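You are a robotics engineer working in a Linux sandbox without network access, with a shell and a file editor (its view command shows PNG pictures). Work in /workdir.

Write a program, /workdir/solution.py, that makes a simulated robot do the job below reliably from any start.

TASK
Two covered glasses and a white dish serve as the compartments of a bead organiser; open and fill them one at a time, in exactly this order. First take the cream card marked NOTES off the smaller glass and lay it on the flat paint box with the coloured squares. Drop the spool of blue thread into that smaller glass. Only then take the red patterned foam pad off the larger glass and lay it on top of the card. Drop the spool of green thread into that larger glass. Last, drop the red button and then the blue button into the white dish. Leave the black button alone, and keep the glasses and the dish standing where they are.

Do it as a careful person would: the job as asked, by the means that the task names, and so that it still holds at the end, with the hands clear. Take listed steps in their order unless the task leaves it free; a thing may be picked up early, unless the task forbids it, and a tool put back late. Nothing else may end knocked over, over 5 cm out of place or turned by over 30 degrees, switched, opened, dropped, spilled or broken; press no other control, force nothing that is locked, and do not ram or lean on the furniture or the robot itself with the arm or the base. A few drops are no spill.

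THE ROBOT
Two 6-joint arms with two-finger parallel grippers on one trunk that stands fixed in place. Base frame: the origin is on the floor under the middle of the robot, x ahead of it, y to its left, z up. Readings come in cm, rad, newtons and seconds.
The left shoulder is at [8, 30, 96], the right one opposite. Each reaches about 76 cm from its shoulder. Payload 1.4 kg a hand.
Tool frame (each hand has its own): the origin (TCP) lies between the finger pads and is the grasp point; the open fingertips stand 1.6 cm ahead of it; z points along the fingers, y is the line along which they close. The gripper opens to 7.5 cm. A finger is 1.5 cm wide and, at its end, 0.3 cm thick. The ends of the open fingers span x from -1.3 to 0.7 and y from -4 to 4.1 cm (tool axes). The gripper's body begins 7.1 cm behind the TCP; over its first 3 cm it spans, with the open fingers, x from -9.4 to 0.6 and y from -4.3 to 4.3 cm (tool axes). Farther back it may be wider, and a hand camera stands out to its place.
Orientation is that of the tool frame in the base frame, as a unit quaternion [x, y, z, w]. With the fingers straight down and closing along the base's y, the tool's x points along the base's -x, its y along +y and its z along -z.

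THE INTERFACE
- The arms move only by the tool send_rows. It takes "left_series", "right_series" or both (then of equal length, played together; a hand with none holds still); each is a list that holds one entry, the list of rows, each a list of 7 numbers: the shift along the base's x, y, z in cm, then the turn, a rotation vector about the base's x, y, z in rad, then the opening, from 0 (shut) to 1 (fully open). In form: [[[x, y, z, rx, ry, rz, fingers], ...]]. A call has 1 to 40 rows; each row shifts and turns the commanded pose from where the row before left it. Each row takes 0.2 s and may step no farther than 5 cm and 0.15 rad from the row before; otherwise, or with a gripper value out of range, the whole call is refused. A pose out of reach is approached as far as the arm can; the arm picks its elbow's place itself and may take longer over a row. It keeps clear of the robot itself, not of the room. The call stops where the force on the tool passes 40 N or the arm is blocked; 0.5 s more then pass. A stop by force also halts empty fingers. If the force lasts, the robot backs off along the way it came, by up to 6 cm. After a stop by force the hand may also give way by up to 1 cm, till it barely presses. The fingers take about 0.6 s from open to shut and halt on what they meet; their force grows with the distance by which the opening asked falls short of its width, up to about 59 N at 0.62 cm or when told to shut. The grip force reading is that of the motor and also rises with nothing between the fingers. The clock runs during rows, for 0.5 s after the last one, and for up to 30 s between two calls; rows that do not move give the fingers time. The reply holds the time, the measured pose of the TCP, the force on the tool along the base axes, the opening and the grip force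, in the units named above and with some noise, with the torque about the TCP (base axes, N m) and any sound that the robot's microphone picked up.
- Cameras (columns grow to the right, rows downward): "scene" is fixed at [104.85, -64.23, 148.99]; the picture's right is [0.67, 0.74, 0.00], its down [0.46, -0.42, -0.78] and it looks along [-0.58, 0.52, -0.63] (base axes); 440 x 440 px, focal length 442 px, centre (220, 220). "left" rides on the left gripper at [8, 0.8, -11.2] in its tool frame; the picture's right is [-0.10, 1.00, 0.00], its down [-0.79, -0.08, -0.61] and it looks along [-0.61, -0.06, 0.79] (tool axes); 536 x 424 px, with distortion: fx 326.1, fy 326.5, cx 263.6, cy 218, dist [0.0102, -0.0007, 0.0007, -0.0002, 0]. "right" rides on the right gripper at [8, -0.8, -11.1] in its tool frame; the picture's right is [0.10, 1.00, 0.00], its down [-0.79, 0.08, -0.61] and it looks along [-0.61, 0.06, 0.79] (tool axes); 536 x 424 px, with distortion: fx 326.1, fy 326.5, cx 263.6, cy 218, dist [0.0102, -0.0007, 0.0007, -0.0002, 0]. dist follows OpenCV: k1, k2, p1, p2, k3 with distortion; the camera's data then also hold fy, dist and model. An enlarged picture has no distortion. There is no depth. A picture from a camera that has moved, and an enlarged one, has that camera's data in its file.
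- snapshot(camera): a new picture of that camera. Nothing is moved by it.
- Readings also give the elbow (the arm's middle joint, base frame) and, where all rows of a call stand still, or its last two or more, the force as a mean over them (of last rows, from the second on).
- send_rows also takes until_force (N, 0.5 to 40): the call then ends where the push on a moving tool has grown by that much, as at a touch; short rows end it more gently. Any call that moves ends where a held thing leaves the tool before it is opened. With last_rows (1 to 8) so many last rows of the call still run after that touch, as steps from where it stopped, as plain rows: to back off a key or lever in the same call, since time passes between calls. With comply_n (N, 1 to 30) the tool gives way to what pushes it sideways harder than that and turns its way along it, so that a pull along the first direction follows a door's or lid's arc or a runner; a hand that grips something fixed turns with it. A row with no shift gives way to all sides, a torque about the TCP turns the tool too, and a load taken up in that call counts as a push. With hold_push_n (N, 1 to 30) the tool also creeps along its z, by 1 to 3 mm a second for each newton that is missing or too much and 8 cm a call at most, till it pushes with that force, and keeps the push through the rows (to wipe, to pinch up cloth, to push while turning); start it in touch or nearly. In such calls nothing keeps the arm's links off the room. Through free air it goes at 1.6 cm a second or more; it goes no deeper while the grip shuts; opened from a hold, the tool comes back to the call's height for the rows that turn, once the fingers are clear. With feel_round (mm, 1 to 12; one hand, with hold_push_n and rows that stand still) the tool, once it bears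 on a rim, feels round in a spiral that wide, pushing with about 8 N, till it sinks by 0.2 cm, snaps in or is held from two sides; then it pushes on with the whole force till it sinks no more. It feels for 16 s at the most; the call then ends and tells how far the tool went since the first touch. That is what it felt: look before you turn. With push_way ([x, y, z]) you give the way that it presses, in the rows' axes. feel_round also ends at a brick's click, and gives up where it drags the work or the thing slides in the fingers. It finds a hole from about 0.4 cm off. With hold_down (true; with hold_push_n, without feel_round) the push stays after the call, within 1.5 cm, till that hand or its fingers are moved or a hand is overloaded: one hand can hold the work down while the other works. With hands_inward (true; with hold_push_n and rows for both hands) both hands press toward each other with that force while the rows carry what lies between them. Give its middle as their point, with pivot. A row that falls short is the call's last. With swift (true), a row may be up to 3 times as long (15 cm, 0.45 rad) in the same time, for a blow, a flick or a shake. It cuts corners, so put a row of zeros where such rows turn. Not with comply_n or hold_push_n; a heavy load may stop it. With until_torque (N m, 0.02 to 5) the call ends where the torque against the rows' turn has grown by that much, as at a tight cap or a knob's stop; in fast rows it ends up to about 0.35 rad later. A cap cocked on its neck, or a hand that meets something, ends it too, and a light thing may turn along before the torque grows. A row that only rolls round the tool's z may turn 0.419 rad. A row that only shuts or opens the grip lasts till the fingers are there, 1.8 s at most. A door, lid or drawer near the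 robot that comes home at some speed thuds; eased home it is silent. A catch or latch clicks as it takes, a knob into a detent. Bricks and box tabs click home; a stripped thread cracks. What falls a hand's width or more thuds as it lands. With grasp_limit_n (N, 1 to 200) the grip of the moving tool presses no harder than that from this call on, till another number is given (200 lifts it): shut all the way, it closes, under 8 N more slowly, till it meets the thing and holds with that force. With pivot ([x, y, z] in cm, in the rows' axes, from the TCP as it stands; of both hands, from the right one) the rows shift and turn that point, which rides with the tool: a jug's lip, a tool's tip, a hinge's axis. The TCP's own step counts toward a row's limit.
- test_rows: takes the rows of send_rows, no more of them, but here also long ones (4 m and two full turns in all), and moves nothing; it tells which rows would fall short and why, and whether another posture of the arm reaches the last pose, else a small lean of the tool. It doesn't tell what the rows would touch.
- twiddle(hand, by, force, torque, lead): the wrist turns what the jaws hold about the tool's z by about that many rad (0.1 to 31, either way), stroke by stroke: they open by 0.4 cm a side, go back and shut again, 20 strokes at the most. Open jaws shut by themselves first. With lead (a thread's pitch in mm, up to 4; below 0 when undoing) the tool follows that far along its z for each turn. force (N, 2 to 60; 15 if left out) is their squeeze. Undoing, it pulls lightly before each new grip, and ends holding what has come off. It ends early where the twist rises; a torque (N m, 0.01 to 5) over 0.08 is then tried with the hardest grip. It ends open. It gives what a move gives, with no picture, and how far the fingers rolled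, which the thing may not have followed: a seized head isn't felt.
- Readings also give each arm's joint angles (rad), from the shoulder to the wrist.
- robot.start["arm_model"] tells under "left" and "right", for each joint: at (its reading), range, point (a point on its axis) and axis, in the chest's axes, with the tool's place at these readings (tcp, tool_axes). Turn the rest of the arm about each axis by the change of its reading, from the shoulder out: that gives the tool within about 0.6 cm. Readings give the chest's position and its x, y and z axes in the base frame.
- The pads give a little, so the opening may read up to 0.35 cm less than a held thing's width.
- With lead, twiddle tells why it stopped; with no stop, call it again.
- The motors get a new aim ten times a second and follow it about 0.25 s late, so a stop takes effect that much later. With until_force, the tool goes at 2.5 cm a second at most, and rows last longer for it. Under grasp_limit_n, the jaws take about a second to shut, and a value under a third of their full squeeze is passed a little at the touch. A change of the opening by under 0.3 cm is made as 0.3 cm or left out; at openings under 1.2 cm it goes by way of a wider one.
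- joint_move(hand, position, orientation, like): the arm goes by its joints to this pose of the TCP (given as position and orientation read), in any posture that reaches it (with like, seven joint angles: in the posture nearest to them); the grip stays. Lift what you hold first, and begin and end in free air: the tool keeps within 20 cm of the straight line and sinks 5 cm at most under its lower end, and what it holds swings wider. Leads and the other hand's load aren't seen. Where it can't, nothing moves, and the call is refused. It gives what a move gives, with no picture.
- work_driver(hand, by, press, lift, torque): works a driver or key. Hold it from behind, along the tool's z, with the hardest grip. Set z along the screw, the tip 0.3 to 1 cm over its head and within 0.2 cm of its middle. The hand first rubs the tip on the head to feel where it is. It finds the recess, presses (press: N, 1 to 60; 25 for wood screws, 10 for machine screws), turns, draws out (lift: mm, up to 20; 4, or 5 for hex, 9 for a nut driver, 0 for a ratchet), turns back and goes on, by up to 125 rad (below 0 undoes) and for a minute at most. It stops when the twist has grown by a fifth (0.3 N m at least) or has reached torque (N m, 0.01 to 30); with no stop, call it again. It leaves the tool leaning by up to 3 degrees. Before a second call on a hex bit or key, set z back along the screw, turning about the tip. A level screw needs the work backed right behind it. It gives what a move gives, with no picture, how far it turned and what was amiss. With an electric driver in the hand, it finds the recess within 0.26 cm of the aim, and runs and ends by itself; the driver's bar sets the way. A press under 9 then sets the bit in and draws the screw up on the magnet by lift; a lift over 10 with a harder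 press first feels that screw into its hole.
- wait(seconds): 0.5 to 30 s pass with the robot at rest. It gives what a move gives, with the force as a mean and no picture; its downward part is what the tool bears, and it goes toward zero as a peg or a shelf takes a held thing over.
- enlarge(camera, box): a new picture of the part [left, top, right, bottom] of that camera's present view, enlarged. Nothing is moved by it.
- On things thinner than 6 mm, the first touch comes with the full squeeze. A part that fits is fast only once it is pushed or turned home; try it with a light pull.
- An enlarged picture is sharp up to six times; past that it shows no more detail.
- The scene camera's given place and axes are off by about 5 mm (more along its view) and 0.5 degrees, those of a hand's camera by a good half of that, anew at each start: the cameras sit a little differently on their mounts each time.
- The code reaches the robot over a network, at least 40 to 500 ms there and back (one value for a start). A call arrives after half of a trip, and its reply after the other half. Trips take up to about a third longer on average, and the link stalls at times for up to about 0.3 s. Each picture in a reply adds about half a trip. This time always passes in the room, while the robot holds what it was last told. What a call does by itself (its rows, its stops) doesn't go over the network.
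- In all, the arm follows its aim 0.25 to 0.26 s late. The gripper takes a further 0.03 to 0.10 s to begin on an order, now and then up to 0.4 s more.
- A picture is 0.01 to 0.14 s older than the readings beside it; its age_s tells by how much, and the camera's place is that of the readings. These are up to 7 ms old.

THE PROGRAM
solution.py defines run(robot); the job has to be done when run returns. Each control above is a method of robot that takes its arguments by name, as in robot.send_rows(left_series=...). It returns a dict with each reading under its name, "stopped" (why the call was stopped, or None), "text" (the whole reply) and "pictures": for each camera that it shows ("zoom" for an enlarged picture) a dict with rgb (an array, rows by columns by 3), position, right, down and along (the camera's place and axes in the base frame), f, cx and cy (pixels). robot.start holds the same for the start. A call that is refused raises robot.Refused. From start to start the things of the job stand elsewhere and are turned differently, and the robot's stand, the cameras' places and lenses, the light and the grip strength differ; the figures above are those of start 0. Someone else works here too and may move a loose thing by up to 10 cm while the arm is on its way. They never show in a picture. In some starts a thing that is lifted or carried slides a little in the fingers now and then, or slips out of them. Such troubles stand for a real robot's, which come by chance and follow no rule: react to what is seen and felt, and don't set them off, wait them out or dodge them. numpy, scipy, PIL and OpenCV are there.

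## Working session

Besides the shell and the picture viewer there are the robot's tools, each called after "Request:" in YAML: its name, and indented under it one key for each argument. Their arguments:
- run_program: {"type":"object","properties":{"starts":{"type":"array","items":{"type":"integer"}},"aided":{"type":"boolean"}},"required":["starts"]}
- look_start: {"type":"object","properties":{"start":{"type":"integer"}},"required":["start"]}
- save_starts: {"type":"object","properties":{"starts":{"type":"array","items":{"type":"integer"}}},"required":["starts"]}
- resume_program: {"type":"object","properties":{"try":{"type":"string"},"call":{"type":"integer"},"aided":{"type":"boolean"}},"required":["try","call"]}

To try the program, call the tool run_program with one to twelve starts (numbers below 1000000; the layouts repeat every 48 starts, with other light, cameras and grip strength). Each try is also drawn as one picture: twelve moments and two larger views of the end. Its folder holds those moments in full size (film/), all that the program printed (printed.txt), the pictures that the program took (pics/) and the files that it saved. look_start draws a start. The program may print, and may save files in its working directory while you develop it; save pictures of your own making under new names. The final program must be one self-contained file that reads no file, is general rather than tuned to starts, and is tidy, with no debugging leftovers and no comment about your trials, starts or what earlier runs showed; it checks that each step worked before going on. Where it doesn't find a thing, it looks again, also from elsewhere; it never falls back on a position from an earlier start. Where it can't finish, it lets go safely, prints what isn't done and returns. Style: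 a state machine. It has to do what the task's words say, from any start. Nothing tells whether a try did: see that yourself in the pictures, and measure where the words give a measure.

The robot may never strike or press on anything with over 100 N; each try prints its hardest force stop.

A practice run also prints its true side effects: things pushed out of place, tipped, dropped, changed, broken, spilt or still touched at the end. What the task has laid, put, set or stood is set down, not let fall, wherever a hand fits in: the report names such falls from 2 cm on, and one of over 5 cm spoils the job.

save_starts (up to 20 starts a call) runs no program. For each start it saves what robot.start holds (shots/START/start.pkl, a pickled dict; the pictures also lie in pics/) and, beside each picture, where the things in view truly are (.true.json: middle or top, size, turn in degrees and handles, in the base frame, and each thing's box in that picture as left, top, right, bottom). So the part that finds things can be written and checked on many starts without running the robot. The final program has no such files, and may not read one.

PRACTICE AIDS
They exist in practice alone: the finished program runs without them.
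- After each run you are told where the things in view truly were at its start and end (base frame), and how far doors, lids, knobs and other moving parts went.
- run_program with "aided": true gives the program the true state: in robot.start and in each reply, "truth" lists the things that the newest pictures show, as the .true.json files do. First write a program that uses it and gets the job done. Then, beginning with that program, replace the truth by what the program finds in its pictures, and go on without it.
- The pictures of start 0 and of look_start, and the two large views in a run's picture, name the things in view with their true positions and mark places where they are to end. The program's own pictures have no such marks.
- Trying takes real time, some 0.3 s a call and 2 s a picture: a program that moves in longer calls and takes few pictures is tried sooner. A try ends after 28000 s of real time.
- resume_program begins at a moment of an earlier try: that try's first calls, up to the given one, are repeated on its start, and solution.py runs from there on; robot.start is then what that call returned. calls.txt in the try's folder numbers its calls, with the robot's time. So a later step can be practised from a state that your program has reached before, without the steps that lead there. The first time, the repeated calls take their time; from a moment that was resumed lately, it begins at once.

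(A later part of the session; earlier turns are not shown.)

```bash
cd /workdir && cat > dev/kin.py <<'E'
import numpy as np
from scipy.spatial.transform import Rotation as Rot

J=[0,1,3,4,5,6]
def rotm(axis,a):
    x,y,z=axis
    K=np.array([[0,-z,y],[z,0,-x],[-y,x,0]])
    return np.eye(3)+np.sin(a)*K+(1-np.cos(a))*K@K
class Kin:
    def __init__(s,start,side):
        m=start['arm_model'][side]
        c=np.array([0,0,round(start['chest position'][2])],float)
        s.at=np.array(m['at'])[J]; s.rng=np.array(m['range'])[J]
        s.pt=np.array(m['point'])[J]+c
        s.ax=np.array(m['axis'])[J]; s.ax/=np.linalg.norm(s.ax,axis=1)[:,None]
        s.p0=np.array(m['tcp'])+c
        s.R0=Rot.from_matrix(np.array(m['tool_axes']).T).as_matrix()
    def fk(s,q,full=False):
        R=np.eye(3);t=np.zeros(3);P=[];A=[]
        for i in range(6):
            P.append(R@s.pt[i]+t);A.append(R@s.ax[i])
            Ri=rotm(s.ax[i],q[i]-s.at[i])
            t=t+R@(s.pt[i]-Ri@s.pt[i]);R=R@Ri
        if full: return R@s.p0+t,R@s.R0,np.array(P),np.array(A)
        return R@s.p0+t,R@s.R0
    def ik(s,p,R,q0,it=60):
        q=np.array(q0,float)
        for _ in range(it):
            pp,RR,P,A=s.fk(q,True)
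            e=np.r_[p-pp,20*Rot.from_matrix(R@RR.T).as_rotvec()]
            if np.abs(e).max()<1e-3:break
            Jm=np.vstack([np.cross(A,pp-P).T,20*A.T])
            d=np.linalg.solve(Jm.T@Jm+0.5*np.eye(6),Jm.T@e)
            d*=min(1,0.4/np.abs(d).max())
            q=np.clip(q+d,s.rng[:,0],s.rng[:,1])
        return q,np.linalg.norm(e)
E
cat > dev/explib.py <<'E'
import pickle,time
class X:
    def __init__(s,robot):
        s.r=robot; s.last=robot.start; s.log=[('start',None,robot.start)]
        s.kin={h:Kin(robot.start,h) for h in('left','right')}
        s.cmd={h:s.pose(h) for h in('left','right')}
        s.g={'left':1.,'right':1.}
    def pose(s,h): return np.array(s.last[h+'_position']),Rot.from_quat(s.last[h+'_orientation']).as_matrix()
    def q(s,h): return np.array(s.last[h+'_joint angles'])[J]
    def call(s,name,tag=None,**k):
        t=time.time()
        try: r=getattr(s.r,name)(**k)
        except s.r.Refused as e:
            print('REFUSED',name,tag,e); return None
        s.log.append((name,dict(k,tag=tag,cmd=dict(s.cmd)),r))
        if 'left_position' in r: s.last=r
        return r
    def move(s,h,p,R,g=None,step=3,rs=0.12,tag=None,hold=0,**k):
        p0,R0=s.cmd[h]; p=np.array(p,float)
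        if g is not None: s.g[h]=g
        rv=Rot.from_matrix(R@R0.T).as_rotvec()
        n=int(max(1,np.ceil(np.linalg.norm(p-p0)/step),np.ceil(np.linalg.norm(rv)/rs)))
        rows=[list(map(float,np.r_[(p-p0)/n,rv/n,s.g[h]]))]*n+[[0,0,0,0,0,0,s.g[h]]]*hold
        s.cmd[h]=(p,R)
        for i in range(0,len(rows),40):
            r=s.call('send_rows',tag,**{h+'_series':[rows[i:i+40]]},**k)
        pp,RR=s.pose(h)
        print(tag,h,'t',s.last['t'],'err',np.round(pp-p,2),np.round(np.degrees(Rot.from_matrix(RR@R.T).as_rotvec()),1),'F',s.last[h+'_ft_force'],'gap',s.last[h+'_finger_gap'],r and r['stopped'],r and list(r['pictures']))
        return r
    def save(s): pickle.dump(s.log,open('log.pkl','wb'))
    def zoom(s,cam,P,half,tag=None):
        c=s.r.start['pictures'][cam]; d=np.array(P)-c['position']; z=d@c['along']
        u=c['cx']+c['f']*(d@c['right'])/z; v=c['cy']+c['f']*(d@c['down'])/z; w=half*c['f']/z
        u=np.clip(u,w,440-w);v=np.clip(v,w,440-w)
        return s.call('enlarge',tag,camera=cam,box=[int(u-w),int(v-w),int(u-w)+int(2*w),int(v-w)+int(2*w)])
DOWN=np.diag([-1.,1,-1])
def Rx(a): return Rot.from_euler('x',a,degrees=True).as_matrix()
def Ry(a): return Rot.from_euler('y',a,degrees=True).as_matrix()
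def Rz(a): return Rot.from_euler('z',a,degrees=True).as_matrix()
E
cat > dev/e1.py <<'E'
def run(robot):
    x=X(robot)
    r=x.move('right',[33,-30,104],DOWN,tag='up'); print(r['text']); print(r.keys())
    x.move('left',[36,30,104],DOWN,tag='up')
    r=x.call('snapshot',camera='scene'); print(r['text']); print(r.keys())
    az=np.degrees(np.arctan2(-0.52,0.58))
    H=Ry(-90)@DOWN
    P=np.array([52,-22,106.])
    for tag,R,g in [('fwd',Rz(30)@H,1),('roll',Rz(30)@Rx(90)@H,1),('rollshut',Rz(30)@Rx(90)@H,0),('roll-',Rz(30)@Rx(-40)@H,1),('roll+',Rz(40)@Rx(50)@H,1),('roll+shut',Rz(40)@Rx(50)@H,0),('roll-shut',Rz(40)@Rx(-40)@H,0)]:
        x.move('right',P,R,g,tag=tag,hold=3)
        r=x.zoom('scene',P+R@np.array([-2,0,-9.]),15,tag)
    print(r['text']); print({k:(v if k!='rgb' else v.shape) for k,v in r['pictures']['zoom'].items()})
    r=x.call('test_rows',right_series=[[[40,0,0,0,0,0,1]]]); print(r)
    x.save()
E
cat dev/kin.py dev/explib.py dev/e1.py > solution.py
```

```text
(no output)
```

Request:
run_program:
  starts: [0]
  aided: true

```text
start 0: the program ran to its end; ended at 32 s after 18 calls; force stops 0; side effects: none; picture: runs/004_start0/film.png
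truly, at the start (base frame, cm): chipboard journal card middle [57.1, 22.3, 88.1], turned -59.0 degrees; paint box middle [46.8, 2.4, 80.8], turned 12.0 degrees; thread spool middle [39.3, 24.2, 82.1], turned -42.0 degrees; glass of colour wash middle [57.1, 22.3, 84.0], turned -149.0 degrees; damask foam stamp middle [46.2, -26.1, 89.6], turned -143.0 degrees; thread spool middle [44.9, -46.3, 82.1], turned 5.0 degrees; rinse glass middle [46.2, -26.1, 84.6], turned -143.0 degrees; button middle [47.6, -36.0, 80.2], turned -168.0 degrees; glue dish middle [60.8, -47.4, 81.5], turned -99.0 degrees; button middle [43.4, -15.6, 80.2], turned -30.0 degrees; button middle [59.0, 33.3, 80.2], turned -90.0 degrees
truly, at the end (base frame, cm): chipboard journal card middle [57.1, 22.3, 88.1], turned -59.0 degrees; paint box middle [46.8, 2.4, 80.8], turned 12.0 degrees; thread spool middle [39.3, 24.2, 82.1], turned -42.0 degrees; glass of colour wash middle [57.1, 22.3, 84.0], turned -149.0 degrees; damask foam stamp middle [46.2, -26.1, 89.6], turned -143.0 degrees; thread spool middle [44.9, -46.3, 82.1], turned 5.0 degrees; rinse glass middle [46.2, -26.1, 84.6], turned -143.0 degrees; button middle [47.6, -36.0, 80.2], turned -168.0 degrees; glue dish middle [60.8, -47.4, 81.5], turned -99.0 degrees; button middle [43.4, -15.6, 80.2], turned -30.0 degrees; button middle [59.0, 33.3, 80.2], turned -90.0 degrees; sienna brayer middle [77.5, -4.0, 81.3], turned -89.0 degrees; bottom tea-dyed page middle [81.0, -28.5, 80.0], its own corners [[66.7, -18.2, 80.0], [67.4, -39.8, 80.1], [95.3, -38.8, 80.0], [94.6, -17.2, 80.0]], 100% lying open; middle tea-dyed page middle [81.3, -28.9, 80.1], its own corners [[67.4, -18.0, 80.0], [67.3, -39.6, 80.1], [95.2, -39.8, 80.0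], [95.3, -18.2, 80.1]], 100% lying open; top tea-dyed page middle [81.6, -29.3, 80.1], its own corners [[68.2, -17.8, 80.1], [67.1, -39.4, 80.1], [95.0, -40.8, 80.1], [96.1, -19.2, 80.1]], 100% lying open; spare black brayer middle [76.8, -49.0, 81.3], turned -87.0 degrees
', 'centre': [46.8, 2.4, 80.8], 'size': [16.5, 13.4, 1.6], 'yaw': 12.0, 'tilt': 0, 'foot_top_z': [80.0, 81.6]}, {'name': 'thread spool', 'centre': [39.3, 24.2, 82.1], 'size': [2.8, 2.8, 4.3], 'yaw': -42.0, 'tilt': 0, 'foot_top_z': [80.0, 84.3]}, {'name': 'glass of colour wash', 'centre': [57.1, 22.3, 84.0], 'size': [7.0, 6.8, 8.0], 'yaw': -149.0, 'tilt': 0, 'foot_top_z': [80.0, 88.0]}, {'name': 'damask foam stamp', 'centre': [46.2, -26.1, 89.6], 'size': [8.8, 11.7, 0.8], 'yaw': -143.0, 'tilt': 0, 'foot_top_z': [89.2, 90.0]}, {'name': 'thread spool', 'centre': [44.9, -46.3, 82.1], 'size': [2.8, 2.8, 4.3], 'yaw': 5.0, 'tilt': 0, 'foot_top_z': [80.0, 84.3]}, {'name': 'rinse glass', 'centre': [46.2, -26.1, 84.6], 'size': [8.0, 7.8, 9.2], 'yaw': -143.0, 'tilt': 0, 'foot_top_z': [80.0, 89.2]}, {'name': 'button', 'centre': [47.6, -36.0, 80.2], 'size': [2.2, 2.1, 0.4], 'yaw': -168.0, 'tilt': 0, 'foot_top_z': [80.0, 80.4]}, {'name': 'glue dish', 'centre': [60.8, -47.4, 81.5], 'size': [8.5, 8.3, 3.0], 'yaw': -99.0, 'tilt': 0, 'foot_top_z': [80.0, 83.0]}, {'name': 'button', 'centre': [43.4, -15.6, 80.2], 'size': [2.2, 2.1, 0.4], 'yaw': -30.0, 'tilt': 0, 'foot_top_z': [80.0, 80.4]}, {'name': 'button', 'centre': [59.0, 33.3, 80.2], 'size': [2.2, 2.1, 0.4], 'yaw': -90.0, 'tilt': 0, 'foot_top_z': [80.0, 80.4]}, {'name': 'sienna brayer', 'centre': [77.5, -4.0, 81.3], 'size': [11.8, 16.4, 2.2], 'yaw': -89.0, 'tilt': 2, 'foot_top_z': [80.0, 82.7]}, {'name': 'bottom tea-dyed page', 'centre': [81.0, -28.5, 80.0], 'corners':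 [[95.3, -38.8, 80.0], [94.6, -17.2, 80.0], [66.7, -18.2, 80.0], [67.4, -39.8, 80.1]], 'top_z': 80.1, 'own_corners': [[66.7, -18.2, 80.0], [67.4, -39.8, 80.1], [95.3, -38.8, 80.0], [94.6, -17.2, 80.0]], 'lies_open': 1.0}, {'name': 'middle tea-dyed page', 'centre': [81.3, -28.9, 80.1], 'corners': [[95.2, -39.8, 80.0], [95.3, -18.2, 80.1], [67.4, -18.0, 80.0], [67.3, -39.6, 80.1]], 'top_z': 80.1, 'own_corners': [[67.4, -18.0, 80.0], [67.3, -39.6, 80.1], [95.2, -39.8, 80.0], [95.3, -18.2, 80.1]], 'lies_open': 1.0}, {'name': 'top tea-dyed page', 'centre': [81.6, -29.3, 80.1], 'corners': [[96.1, -19.2, 80.1], [68.2, -17.8, 80.1], [67.1, -39.4, 80.1], [95.0, -40.8, 80.1]], 'top_z': 80.2, 'own_corners': [[68.2, -17.8, 80.1], [67.1, -39.4, 80.1], [95.0, -40.8, 80.1], [96.1, -19.2, 80.1]], 'lies_open': 1.0}, {'name': 'spare black brayer', 'centre': [76.8, -49.0, 81.3], 'size': [11.8, 16.4, 2.2], 'yaw': -87.0, 'tilt': 2, 'foot_top_z': [80.0, 82.7]}], 'pictures': {}}
```

```bash
cd /workdir && ls runs/004_start0 runs/004_start0/pics; cut -c1-330 runs/004_start0/printed.txt | head -90; cat runs/004_start0/calls.txt | cut -c1-200
```

```text
runs/004_start0:
calls.txt
film
film.png
log.pkl
pics
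printed.txt
solution.py

runs/004_start0/pics:
000_left.json
000_left.png
000_right.json
000_right.png
000_scene.json
000_scene.png
003_scene.json
003_scene.png
005_zoom.json
005_zoom.png
008_zoom.json
008_zoom.png
010_zoom.json
010_zoom.png
013_zoom.json
013_zoom.png
015_zoom.json
015_zoom.png
018_zoom.json
018_zoom.png
020_zoom.json
020_zoom.png
up right t 1.8 err [ 0.28  0.04 -0.99] [-0.1 -1.7  0.1] F [-4.1, 1.3, -3.5] gap 7.5 None []
t: 1.8
left_position: [39.3, 30.16, 88.76]
left_orientation: [-0.001, 1.0, -0.002, -0.009]
left_ft_force: [0.3, 0.8, -0.1]
left_moment: [-0.02, -0.01, 0.02]
left_finger_gap: 7.5
left_finger_force: 0.1
left_joint angles: [-0.007, 0.466, 0.0, 1.621, 1.072, 1.567, -0.005]
left_elbow: [19.9, 30.11, 119.6]
right_position: [33.28, -29.96, 103.01]
right_orientation: [-0.001, 1.0, -0.001, 0.015]
right_ft_force: [-4.1, 1.3, -3.5]
right_moment: [0.0, -0.2, -0.01]
right_finger_gap: 7.5
right_finger_force: 0.0
right_joint angles: [0.003, 0.162, 0.0, 1.445, 1.504, 1.573, 0.0]
right_elbow: [12.19, -30.01, 122.1]
right hand out of reach, approached as far as the arm can: row 6 (row 6: joint 4 at its end (1 is at the shoulder); short by 1.0 cm and 0.0 rad)
right joints allow a turn about the tool's z of: [2.094, -2.094]
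chest position: [0.0, 0.0, 96.0]
chest axes: [[1.0, 0.0, 0.0], [0.0, 1.0, 0.0], [0.0, 0.0, 1.0]]
dict_keys(['stopped', 'text', 't', 'left_position', 'left_orientation', 'left_ft_force', 'left_moment', 'left_finger_gap', 'left_finger_force', 'left_joint angles', 'left_elbow', 'right_position', 'right_orientation', 'right_ft_force', 'right_moment', 'right_finger_gap', 'right_finger_force', 'right_joint angles', 'right_elbow',
up left t 3.8 err [ 0.49  0.01 -2.36] [0.  0.9 0. ] F [-3.8, 0.4, -3.5] gap 7.5 None []
taken
dict_keys(['stopped', 'text', 'taken', 'truth', 'pictures'])
fwd right t 8.2 err [ 0.07 -0.15 -0.31] [-0.4 -1.  -0.3] F [0.0, 0.2, 2.5] gap 7.5 None []
roll right t 12.6 err [-0.06 -0.01 -0.5 ] [-0.4 -0.8 -0.4] F [1.0, 0.5, 2.3] gap 7.5 None []
rollshut right t 14.9 err [-0.08 -0.05 -0.56] [-0.1 -0.6 -0.5] F [1.5, 0.9, 1.4] gap 0.0 None []
roll- right t 20.4 err [ 0.1  -0.12 -1.24] [0.4 0.6 0.6] F [3.1, -1.4, 1.2] gap 7.5 None []
roll+ right t 24.8 err [-0.36  0.02 -1.22] [-0.  -0.  -0.4] F [-3.8, 1.0, 1.1] gap 7.5 None []
roll+shut right t 27.1 err [-0.29  0.06 -1.05] [ 0.2 -0.1 -0. ] F [-2.5, 0.7, -0.6] gap 0.0 None []
roll-shut right t 31.4 err [ 0.16 -0.16 -1.24] [0.3 0.5 0.4] F [3.4, -0.4, 0.8] gap 0.0 None []
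2.68 times; it has an f, cx and cy of its own
{'position': array([104.85, -64.23, 148.99]), 'right': array([0.673 , 0.7396, 0.    ]), 'down': array([ 0.4649, -0.423 , -0.7777]), 'along': array([-0.5752,  0.5234, -0.6286]), 'f': 1185.7, 'cx': 415.9, 'cy': 394.4, 'age_s': 0.105, 'rgb': (440, 440, 3)}
{'stopped': None, 'text': 'right hand would fall short: row 1 (row 1: the arm is stretched; short by 11.7 cm and 0.0 rad; no clear posture reaches the last pose from here)', 'right hand would fall short': 'row 1 (row 1: the arm is stretched; short by 11.7 cm and 0.0 rad; no clear posture reaches the last pose from here)', 'truth
1 1.8 s send_rows
2 3.8 s send_rows
3 4.0 s snapshot
4 8.2 s send_rows
5 8.4 s enlarge
6 12.6 s send_rows
7 12.9 s enlarge
8 14.9 s send_rows
9 15.1 s enlarge
10 20.4 s send_rows
11 20.6 s enlarge
12 24.8 s send_rows
13 25.0 s enlarge
14 27.1 s send_rows
15 27.2 s enlarge
16 31.4 s send_rows
17 31.7 s enlarge
18 32.0 s test_rows
```

```bash
cd /workdir && cat > dev/mont.py <<'E'
import sys
from PIL import Image,ImageDraw
def mont(files,out,cols=4,scale=1,labels=None):
    ims=[Image.open(f) if isinstance(f,str) else Image.fromarray(f) for f in files]
    ims=[im.resize((int(im.width*scale),int(im.height*scale)),Image.LANCZOS) for im in ims]
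    w=max(i.width for i in ims);h=max(i.height for i in ims)
    W=Image.new('RGB',(w*cols,h*((len(ims)+cols-1)//cols)))
    for i,im in enumerate(ims):
        W.paste(im,(w*(i%cols),h*(i//cols)))
        t=labels[i] if labels else (files[i].split('/')[-1] if isinstance(files[i],str) else str(i))
        ImageDraw.Draw(W).text((w*(i%cols)+3,h*(i//cols)+3),t,fill=(255,255,0))
    W.save(out)
if __name__=='__main__':
    mont(sys.argv[4:],sys.argv[1],int(sys.argv[2]),float(sys.argv[3]))
E
python3 - <<'E'
import sys,glob;sys.path.insert(0,'dev')
from mont import *
import numpy as np
fs=sorted(glob.glob('runs/004_start0/pics/*zoom.png'))
mont([(255*(np.array(Image.open(f))/255.)**0.6).astype('uint8') for f in fs],'pics/a.png',4,1)
E
```

```text
(no output)
```

View /workdir/pics/a.png

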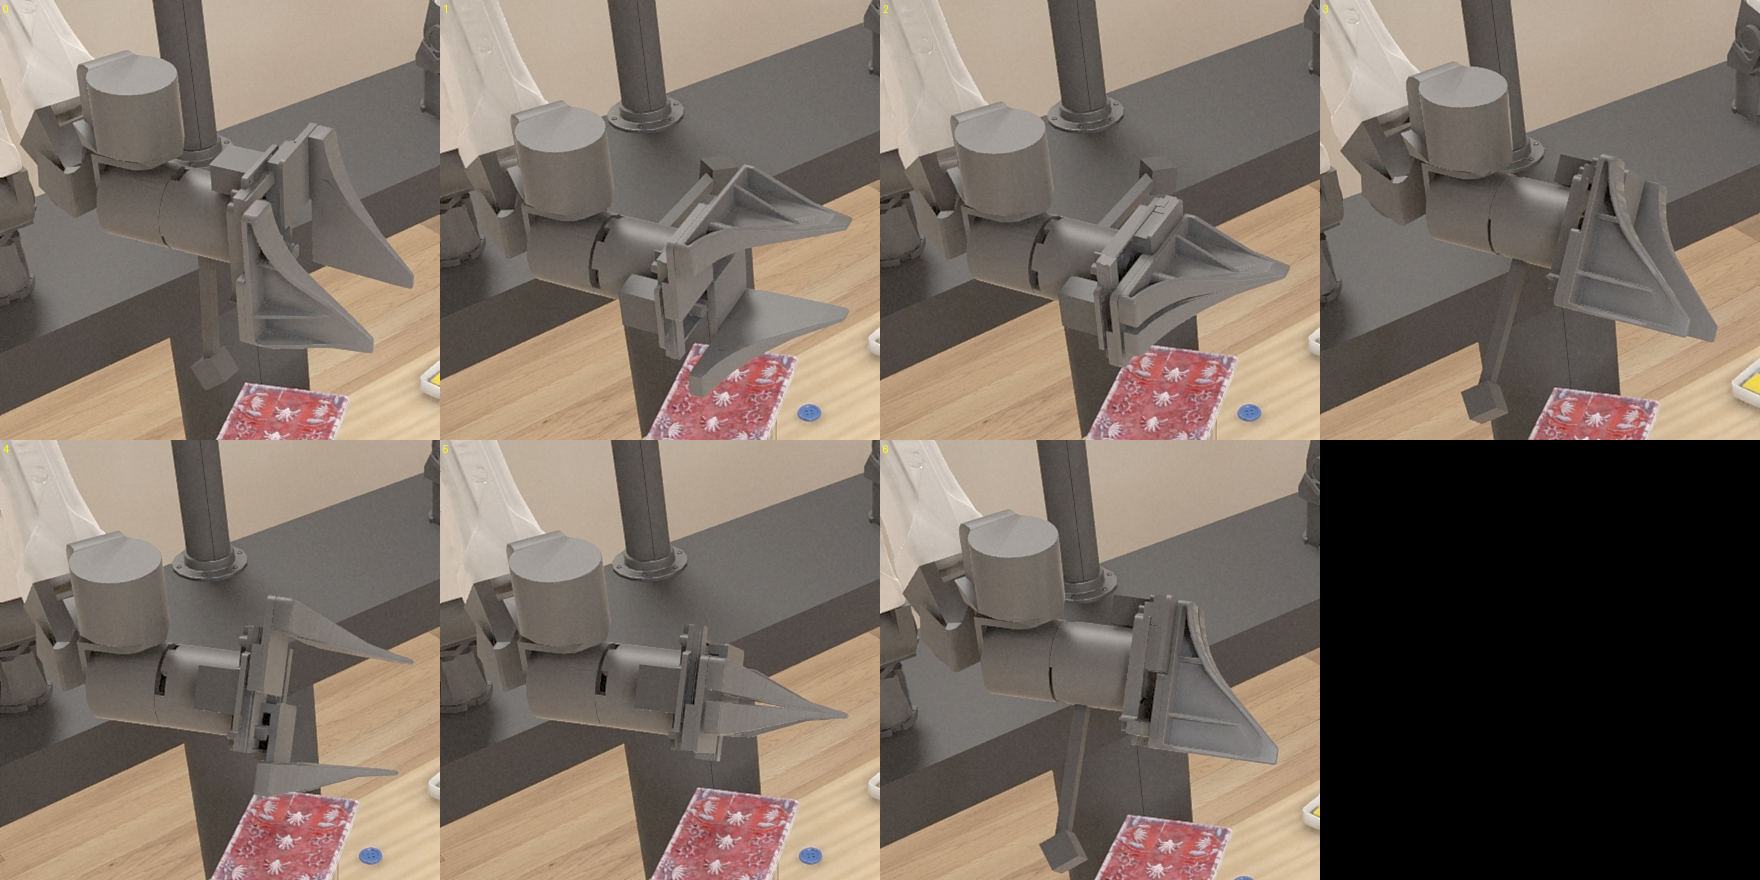

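```bash
cd /workdir && cat > dev/util.py <<'E'
import sys;sys.path.insert(0,'/workdir/dev')
from kin import *
from mont import mont
import pickle,cv2,glob,json,os
np.set_printoptions(precision=2,suppress=True,linewidth=160)
def proj(c,P):
    d=np.atleast_2d(P)-c['position'];z=d@c['along']
    return np.c_[c['cx']+c['f']*(d@c['right'])/z,c['cy']+c.get('fy',c['f'])*(d@c['down'])/z]
def pose(r,h): return np.array(r[h+'_position']),Rot.from_quat(r[h+'_orientation']).as_matrix()
def gam(a,g=0.6): return (255*(a/255.)**g).astype('uint8')
E
python3 - <<'E'
import sys;sys.path.insert(0,'dev')
from util import *
L=pickle.load(open('runs/004_start0/log.pkl','rb'))
K={h:Kin(L[0][2],h) for h in('left','right')}
ims=[]
for n,k,r in L:
    if 'right_position' in r:
        last=r
        p,R=pose(r,'right');q=np.array(r['right_joint angles'])[J]
        pp,RR=K['right'].fk(q);print(q,pp-p,np.degrees(Rot.from_matrix(RR@R.T).as_rotvec()))
    if n=='enlarge':
        c=r['pictures']['zoom'];im=cv2.resize(gam(c['rgb']),None,fx=2,fy=2,interpolation=cv2.INTER_CUBIC)
        def line(a,b,col):
            u=proj(c,p+np.array([a,b])@R.T)*2
            cv2.line(im,tuple(u[0].astype(int)),tuple(u[1].astype(int)),col,1,cv2.LINE_AA)
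        if 'roll+' in k['tag']:
            for z in range(-22,3,2): line([-4.4,-8,z],[-4.4,8,z],(255,255,0) if z%10 else (255,0,0))
            for y in range(-8,9,2): line([-4.4,y,-22],[-4.4,y,2],(255,255,0) if y else (255,0,0))
            line([0,-3.75,1.6],[0,3.75,1.6],(0,255,0))
            ims.append(im)
        if 'roll-' in k['tag']:
            for z in range(-22,3,2): line([-14,0,z],[10,0,z],(255,255,0) if z%10 else (255,0,0))
            for x in range(-14,11,2): line([x,0,-22],[x,0,2],(255,255,0) if x%10 else (255,0,0))
            ims.append(im)
mont(ims,'pics/a.png',2)
for s in (0,1,5,48):
  d=pickle.load(open(f'shots/{s}/start.pkl','rb'))
  for h in('left','right'):
    k=Kin(d,h);p,R,P,A=k.fk(np.array([0,0,np.pi/2,0,np.pi/2,0]),True);print(s,h,p,R.ravel(),P.ravel())
E
```

```text
[ 0.    0.14  2.06  0.93  1.58 -0.01] [-0.01 -0.03 -0.01] [0.05 0.02 0.  ]
[0.   0.16 1.45 1.5  1.57 0.  ] [ 0.02  0.01 -0.  ] [-0.01 -0.04  0.06]
[0.   0.16 1.45 1.5  1.57 0.  ] [ 0.02  0.02 -0.01] [-0.01  0.08  0.06]
[-0.01  0.01  2.32 -0.78  1.04 -0.01] [ 0.   -0.01  0.04] [ 0.03 -0.08  0.06]
[-0.12  0.21  2.32 -0.96  0.93  1.56] [ 0.01 -0.01  0.08] [-0.08 -0.15 -0.  ]
[-0.12  0.21  2.32 -0.96  0.94  1.57] [-0.01  0.02 -0.03] [-0.    0.07  0.08]
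[ 0.06  0.    2.4  -0.83  1.1  -0.69] [-0.04 -0.01  0.05] [ 0.07 -0.12 -0.08]
[-0.15  0.2   2.22 -0.84  0.73  0.87] [-0.01 -0.   -0.01] [0.03 0.05 0.01]
[-0.15  0.2   2.21 -0.85  0.73  0.88] [ 0.   -0.   -0.03] [ 0.    0.01 -0.09]
[-0.02  0.05  2.35 -0.83  0.84 -0.69] [-0.    0.04  0.03] [-0.05 -0.01 -0.  ]
0 left [ 56.53  30.   124.  ] [ 0.  0.  1. -0.  1. -0. -1. -0.  0.] [  6.    30.    91.91   8.    30.    96.     8.    30.   122.4   32.5   30.   128.4   39.89  30.01 132.35  43.42  30.   128.4 ]
0 right [ 56.53 -29.99 124.  ] [ 0. -0.  1. -0.  1.  0. -1. -0.  0.] [  6.   -30.    91.91   8.   -30.    96.     8.   -29.99 122.4   32.5  -29.99 128.4   39.91 -30.   132.35  43.43 -30.   128.41]
1 left [ 56.53  30.01 123.99] [-0. -0.  1.  0.  1.  0. -1.  0. -0.] [  6.    30.    91.91   8.    30.    96.     8.    29.99 122.4   32.5   29.99 128.39  39.89  30.   132.35  43.43  30.   128.4 ]
1 right [ 56.53 -30.   123.99] [ 0. -0.  1. -0.  1.  0. -1. -0.  0.] [  6.   -30.    91.91   8.   -29.99  96.     8.   -30.   122.4   32.5  -30.   128.4   39.91 -30.   132.35  43.43 -30.   128.4 ]
5 left [ 56.53  29.99 124.  ] [-0.  0.  1.  0.  1. -0. -1.  0. -0.] [  6.    30.    91.91   8.    30.    96.     8.    30.   122.4   32.5   30.   128.4   39.9   30.   132.35  43.43  29.99 128.4 ]
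5 right [ 56.54 -30.   124.  ] [ 0. -0.  1.  0.  1.  0. -1.  0.  0.] [  6.   -30.    91.91   8.   -30.    96.     8.   -30.   122.4   32.5  -30.   128.4   39.91 -30.01 132.35  43.43 -30.   128.4 ]
48 left [ 56.53  30.   124.  ] [ 0.  0.  1.  0.  1. -0. -1.  0.  0.] [  6.    30.    91.91   8.    30.    96.     8.    29.99 122.4   32.5   30.   128.4   39.9   30.   132.35  43.43  30.   128.4 ]
48 right [ 56.53 -30.   124.  ] [-0.  0.  1. -0.  1. -0. -1. -0. -0.] [  6.   -30.    91.91   8.   -30.    96.     8.   -30.   122.4   32.5  -30.   128.41  39.91 -30.01 132.35  43.43 -30.01 128.4 ]
```

View /workdir/pics/a.png

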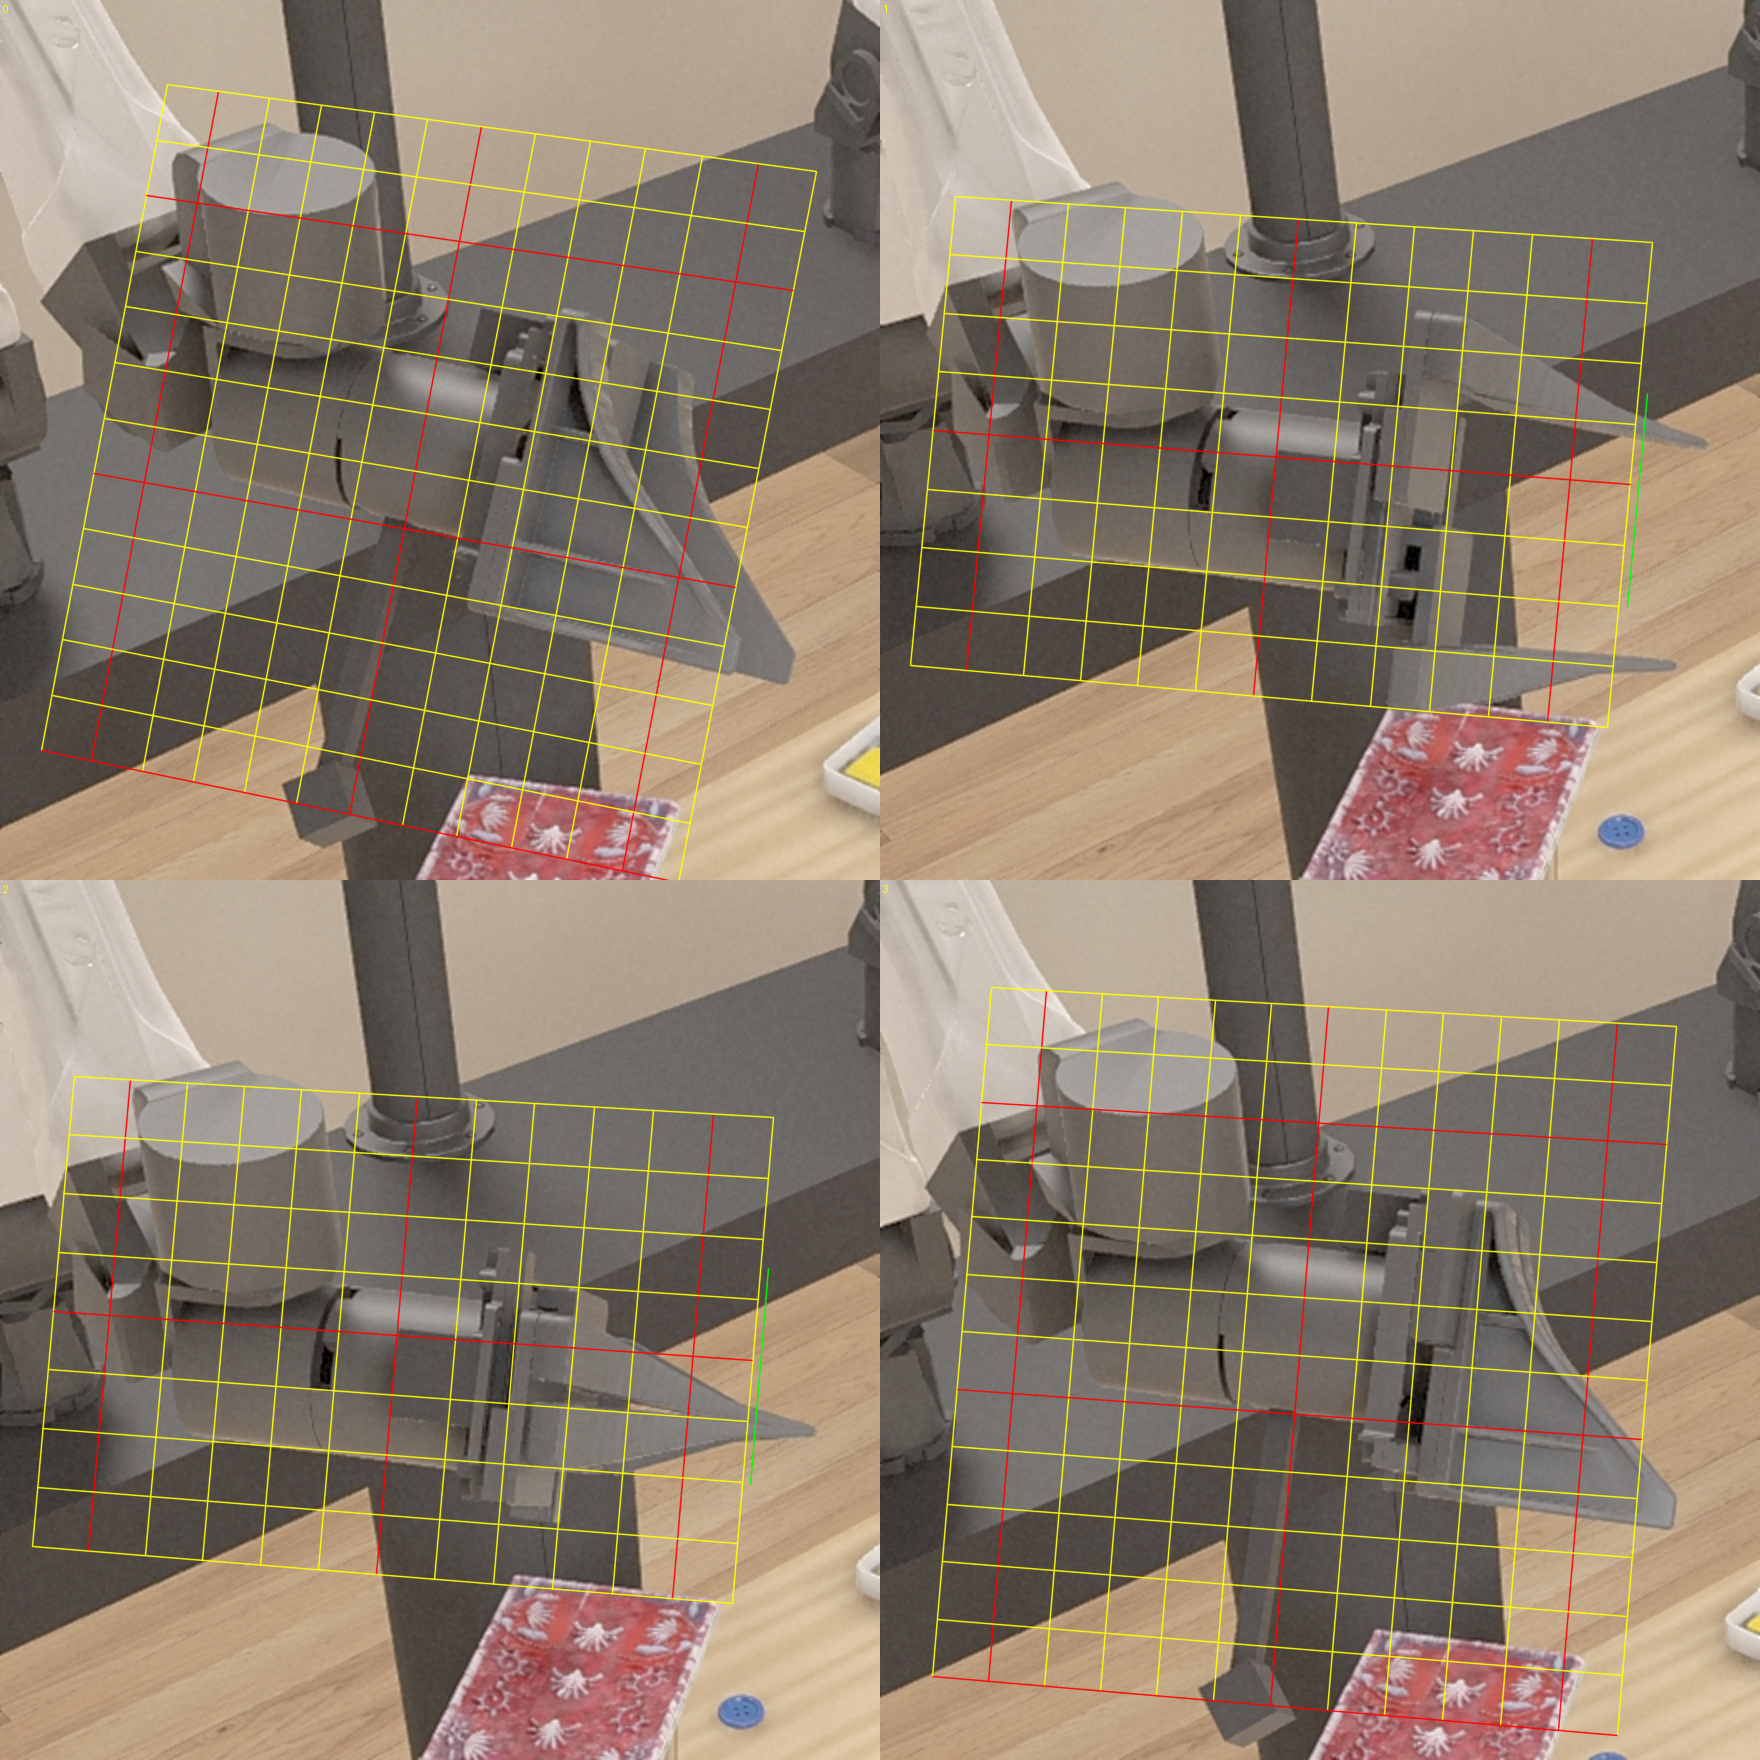

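```bash
cd /workdir && python3 - <<'E'
import sys;sys.path.insert(0,'dev')
from util import *
L=pickle.load(open('runs/004_start0/log.pkl','rb'))
for n,k,r in L:
    if n=='enlarge':
        c=r['pictures']['zoom'];print(k['tag'],k['box'],proj(c,[43.4,-15.6,80.4])*2,c['f'],c['cx'],c['cy'])
# scene camera error from the truth boxes
for s in range(0,59):
    if s==29: continue
    d=pickle.load(open(f'shots/{s}/start.pkl','rb'))
    out=[]
    for cam in('scene','left','right'):
        c=d['pictures'][cam];E=[]
        for t in json.load(open(f'shots/{s}/pics/000_{cam}.true.json'))['things']:
            b=t['box']
            if t['name'] in('button','thread spool') and min(b)>0 and b[2]<c['rgb'].shape[1]-2 and b[3]<c['rgb'].shape[0]-2:
                E.append(np.array([b[0]+b[2],b[1]+b[3]])/2-proj(c,t['centre'])[0])
        out.append(np.median(E,0) if E else None)
    c=d['pictures']['scene']
    print(s,c['position'],c['f'],d['pictures']['left']['f'],*out)
E
```

```text
fwd [66, 70, 230, 234] [[703.42 900.73]] 1185.7 413.2 402.4
roll [62, 84, 227, 249] [[720.36 820.75]] 1178.5 421.3 362.7
rollshut [62, 84, 227, 249] [[720.36 820.75]] 1178.5 421.3 362.7
roll- [71, 70, 233, 232] [[684.9  911.92]] 1200.3 404.7 407.4
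roll+ [59, 80, 227, 248] [[723.34 827.05]] 1157.5 421.7 366.7
roll+shut [59, 80, 227, 248] [[723.34 827.05]] 1157.5 421.7 366.7
roll-shut [65, 73, 229, 237] [[708.82 884.73]] 1185.7 415.9 394.4Traceback (most recent call last):
  File "<stdin>", line 15, in <module>
KeyError: 'box'
```

```bash
cd /workdir && python3 - <<'E'
import sys;sys.path.insert(0,'dev')
from util import *
np.set_printoptions(precision=1)
for s in range(0,59,2):
    if s==29: continue
    d=pickle.load(open(f'shots/{s}/start.pkl','rb'))
    out=[]
    for cam in('scene','left','right'):
        c=d['pictures'][cam];E=[]
        for t in json.load(open(f'shots/{s}/pics/000_{cam}.true.json'))['things']:
            b=t.get('box')
            if b and t['name'] in('button','thread spool') and min(b)>0 and b[2]<c['rgb'].shape[1]-2 and b[3]<c['rgb'].shape[0]-2:
                E.append(np.array([b[0]+b[2],b[1]+b[3]])/2-proj(c,t['centre'])[0])
        out.append(np.median(E,0) if E else None)
    c=d['pictures']['scene']
    print(s,c['position'],c['f'],d['pictures']['left']['f'],*out)
fs=[f'shots/{s}/pics/000_{c}.png' for s in range(1,7) for c in('left','right')]
mont(fs,'pics/a.png',4,0.8)
E
```

```text
0 [104.8 -64.2 149. ] 441.9 326.1 [3.4 0.5] [ -3.3 -10.4] [-4.2 11.1]
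2 [103.8  28.7 141.9] 441.1 326.1 [6.4 2.2] None [-4.2 -6.6]
4 [115.6  12.1 155.9] 401.2 326.1 [ 1.8 -2.5] [-12.7 -12.8] [0.7 7.4]
6 [105.9  46.5 153.5] 485.5 326.1 [ 5.1 -2.5] None [-0.3 11.7]
8 [100.3 -19.8 177. ] 439.0 326.1 [-5.3 -2.3] [ -4.3 -13.8] [-6.1  4.8]
10 [105.3 -44.5 149.6] 491.7 326.1 [ 0.5 -6.8] None [-7.4 -1.1]
12 [115.8  71.8 168.2] 604.4 326.1 [ 3.4 -1.3] [  8.5 -30.2] [ -8.4 -10.6]
14 [ 77.7  61.5 172.7] 451.1 326.1 [-2.8 -3. ] None [ 8.9 10. ]
16 [ 92.1 -59.4 157.5] 435.7 326.1 [1.1 6.4] [-13.8 -25.9] [-8.4 -8.5]
18 [ 97.9 -73.8 170.7] 604.4 326.1 [-5.3 -2.8] None None
20 [-33.9  91.1 164.1] 604.4 326.1 [-1.7  1.4] None [-8.9 -3.6]
22 [ 21.3  67.1 179.8] 529.8 326.1 [ 5.2 -7.4] [ 4.2 -8.5] [ 5.8 -7.3]
24 [ 93.2 -38.6 176.2] 394.3 326.1 [-0.6  1.9] None [-6.3 14.6]
26 [109.8  -2.  170.3] 417.5 326.1 [1.9 2.5] [13.7 -3.9] [-23.   -3.1]
28 [ 83.7  49.4 167.9] 377.6 326.1 [0.7 4.2] None [11.3 11.1]
30 [114.3 -36.9 153.8] 522.9 326.1 [-2.5  4.5] None [  8.2 -13.8]
32 [ 98.1 -10.4 170.7] 504.9 326.1 [ 3.9 -0. ] None [-3.8 -1.9]
34 [107.1 -52.6 206.4] 602.7 326.1 [ 2.3 -2. ] [5.2 8.4] [ -0.9 -11.4]
36 [ 57.9  79.8 166.1] 573.1 326.1 [-3.  -0.3] [-15.8 -14.8] [ 2.8 11. ]
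38 [ 99.6 -35.2 168.5] 434.0 326.1 [0.7 2. ] None [2. 5.]
40 [102.8  26.5 168.6] 513.0 326.1 [-2.7 -4.8] [7.4 9.7] [8.3 3.9]
42 [108.4 -39.8 167.2] 441.2 326.1 [6.1 0.5] None [ 5.  -3.8]
44 [ 68.1 -48.2 166.1] 453.6 326.1 [-0.5 -2.2] [4.2 0. ] None
46 [107.1  66.6 183.5] 604.4 326.1 [-6.2  3.2] [1.  6.9] [-4.  -2.1]
48 [ 91.2 -49.8 173.3] 421.6 326.1 [-1.2  0.2] [-3.7 -6.5] [-10.    8.7]
50 [106.6 -63.6 179.3] 604.4 326.1 [-3.8 -5.7] None [-5.8 -2.3]
52 [109.2  16.4 162.1] 412.8 326.1 [-3.9  2.3] [-11.6 -12.8] [7.4 2.9]
54 [ 76.9  64.7 166. ] 478.5 326.1 [1.2 1.3] [-0.7 12.7] [1.9 8.5]
56 [ 80.9  30.4 177. ] 482.6 326.1 [-1.6  2.5] [ -3.3 -12. ] [-5.2 10. ]
58 [ 94.8  71.8 157.6] 525.7 326.1 [1.5 1.5] None [-2.7 -4.3]
```

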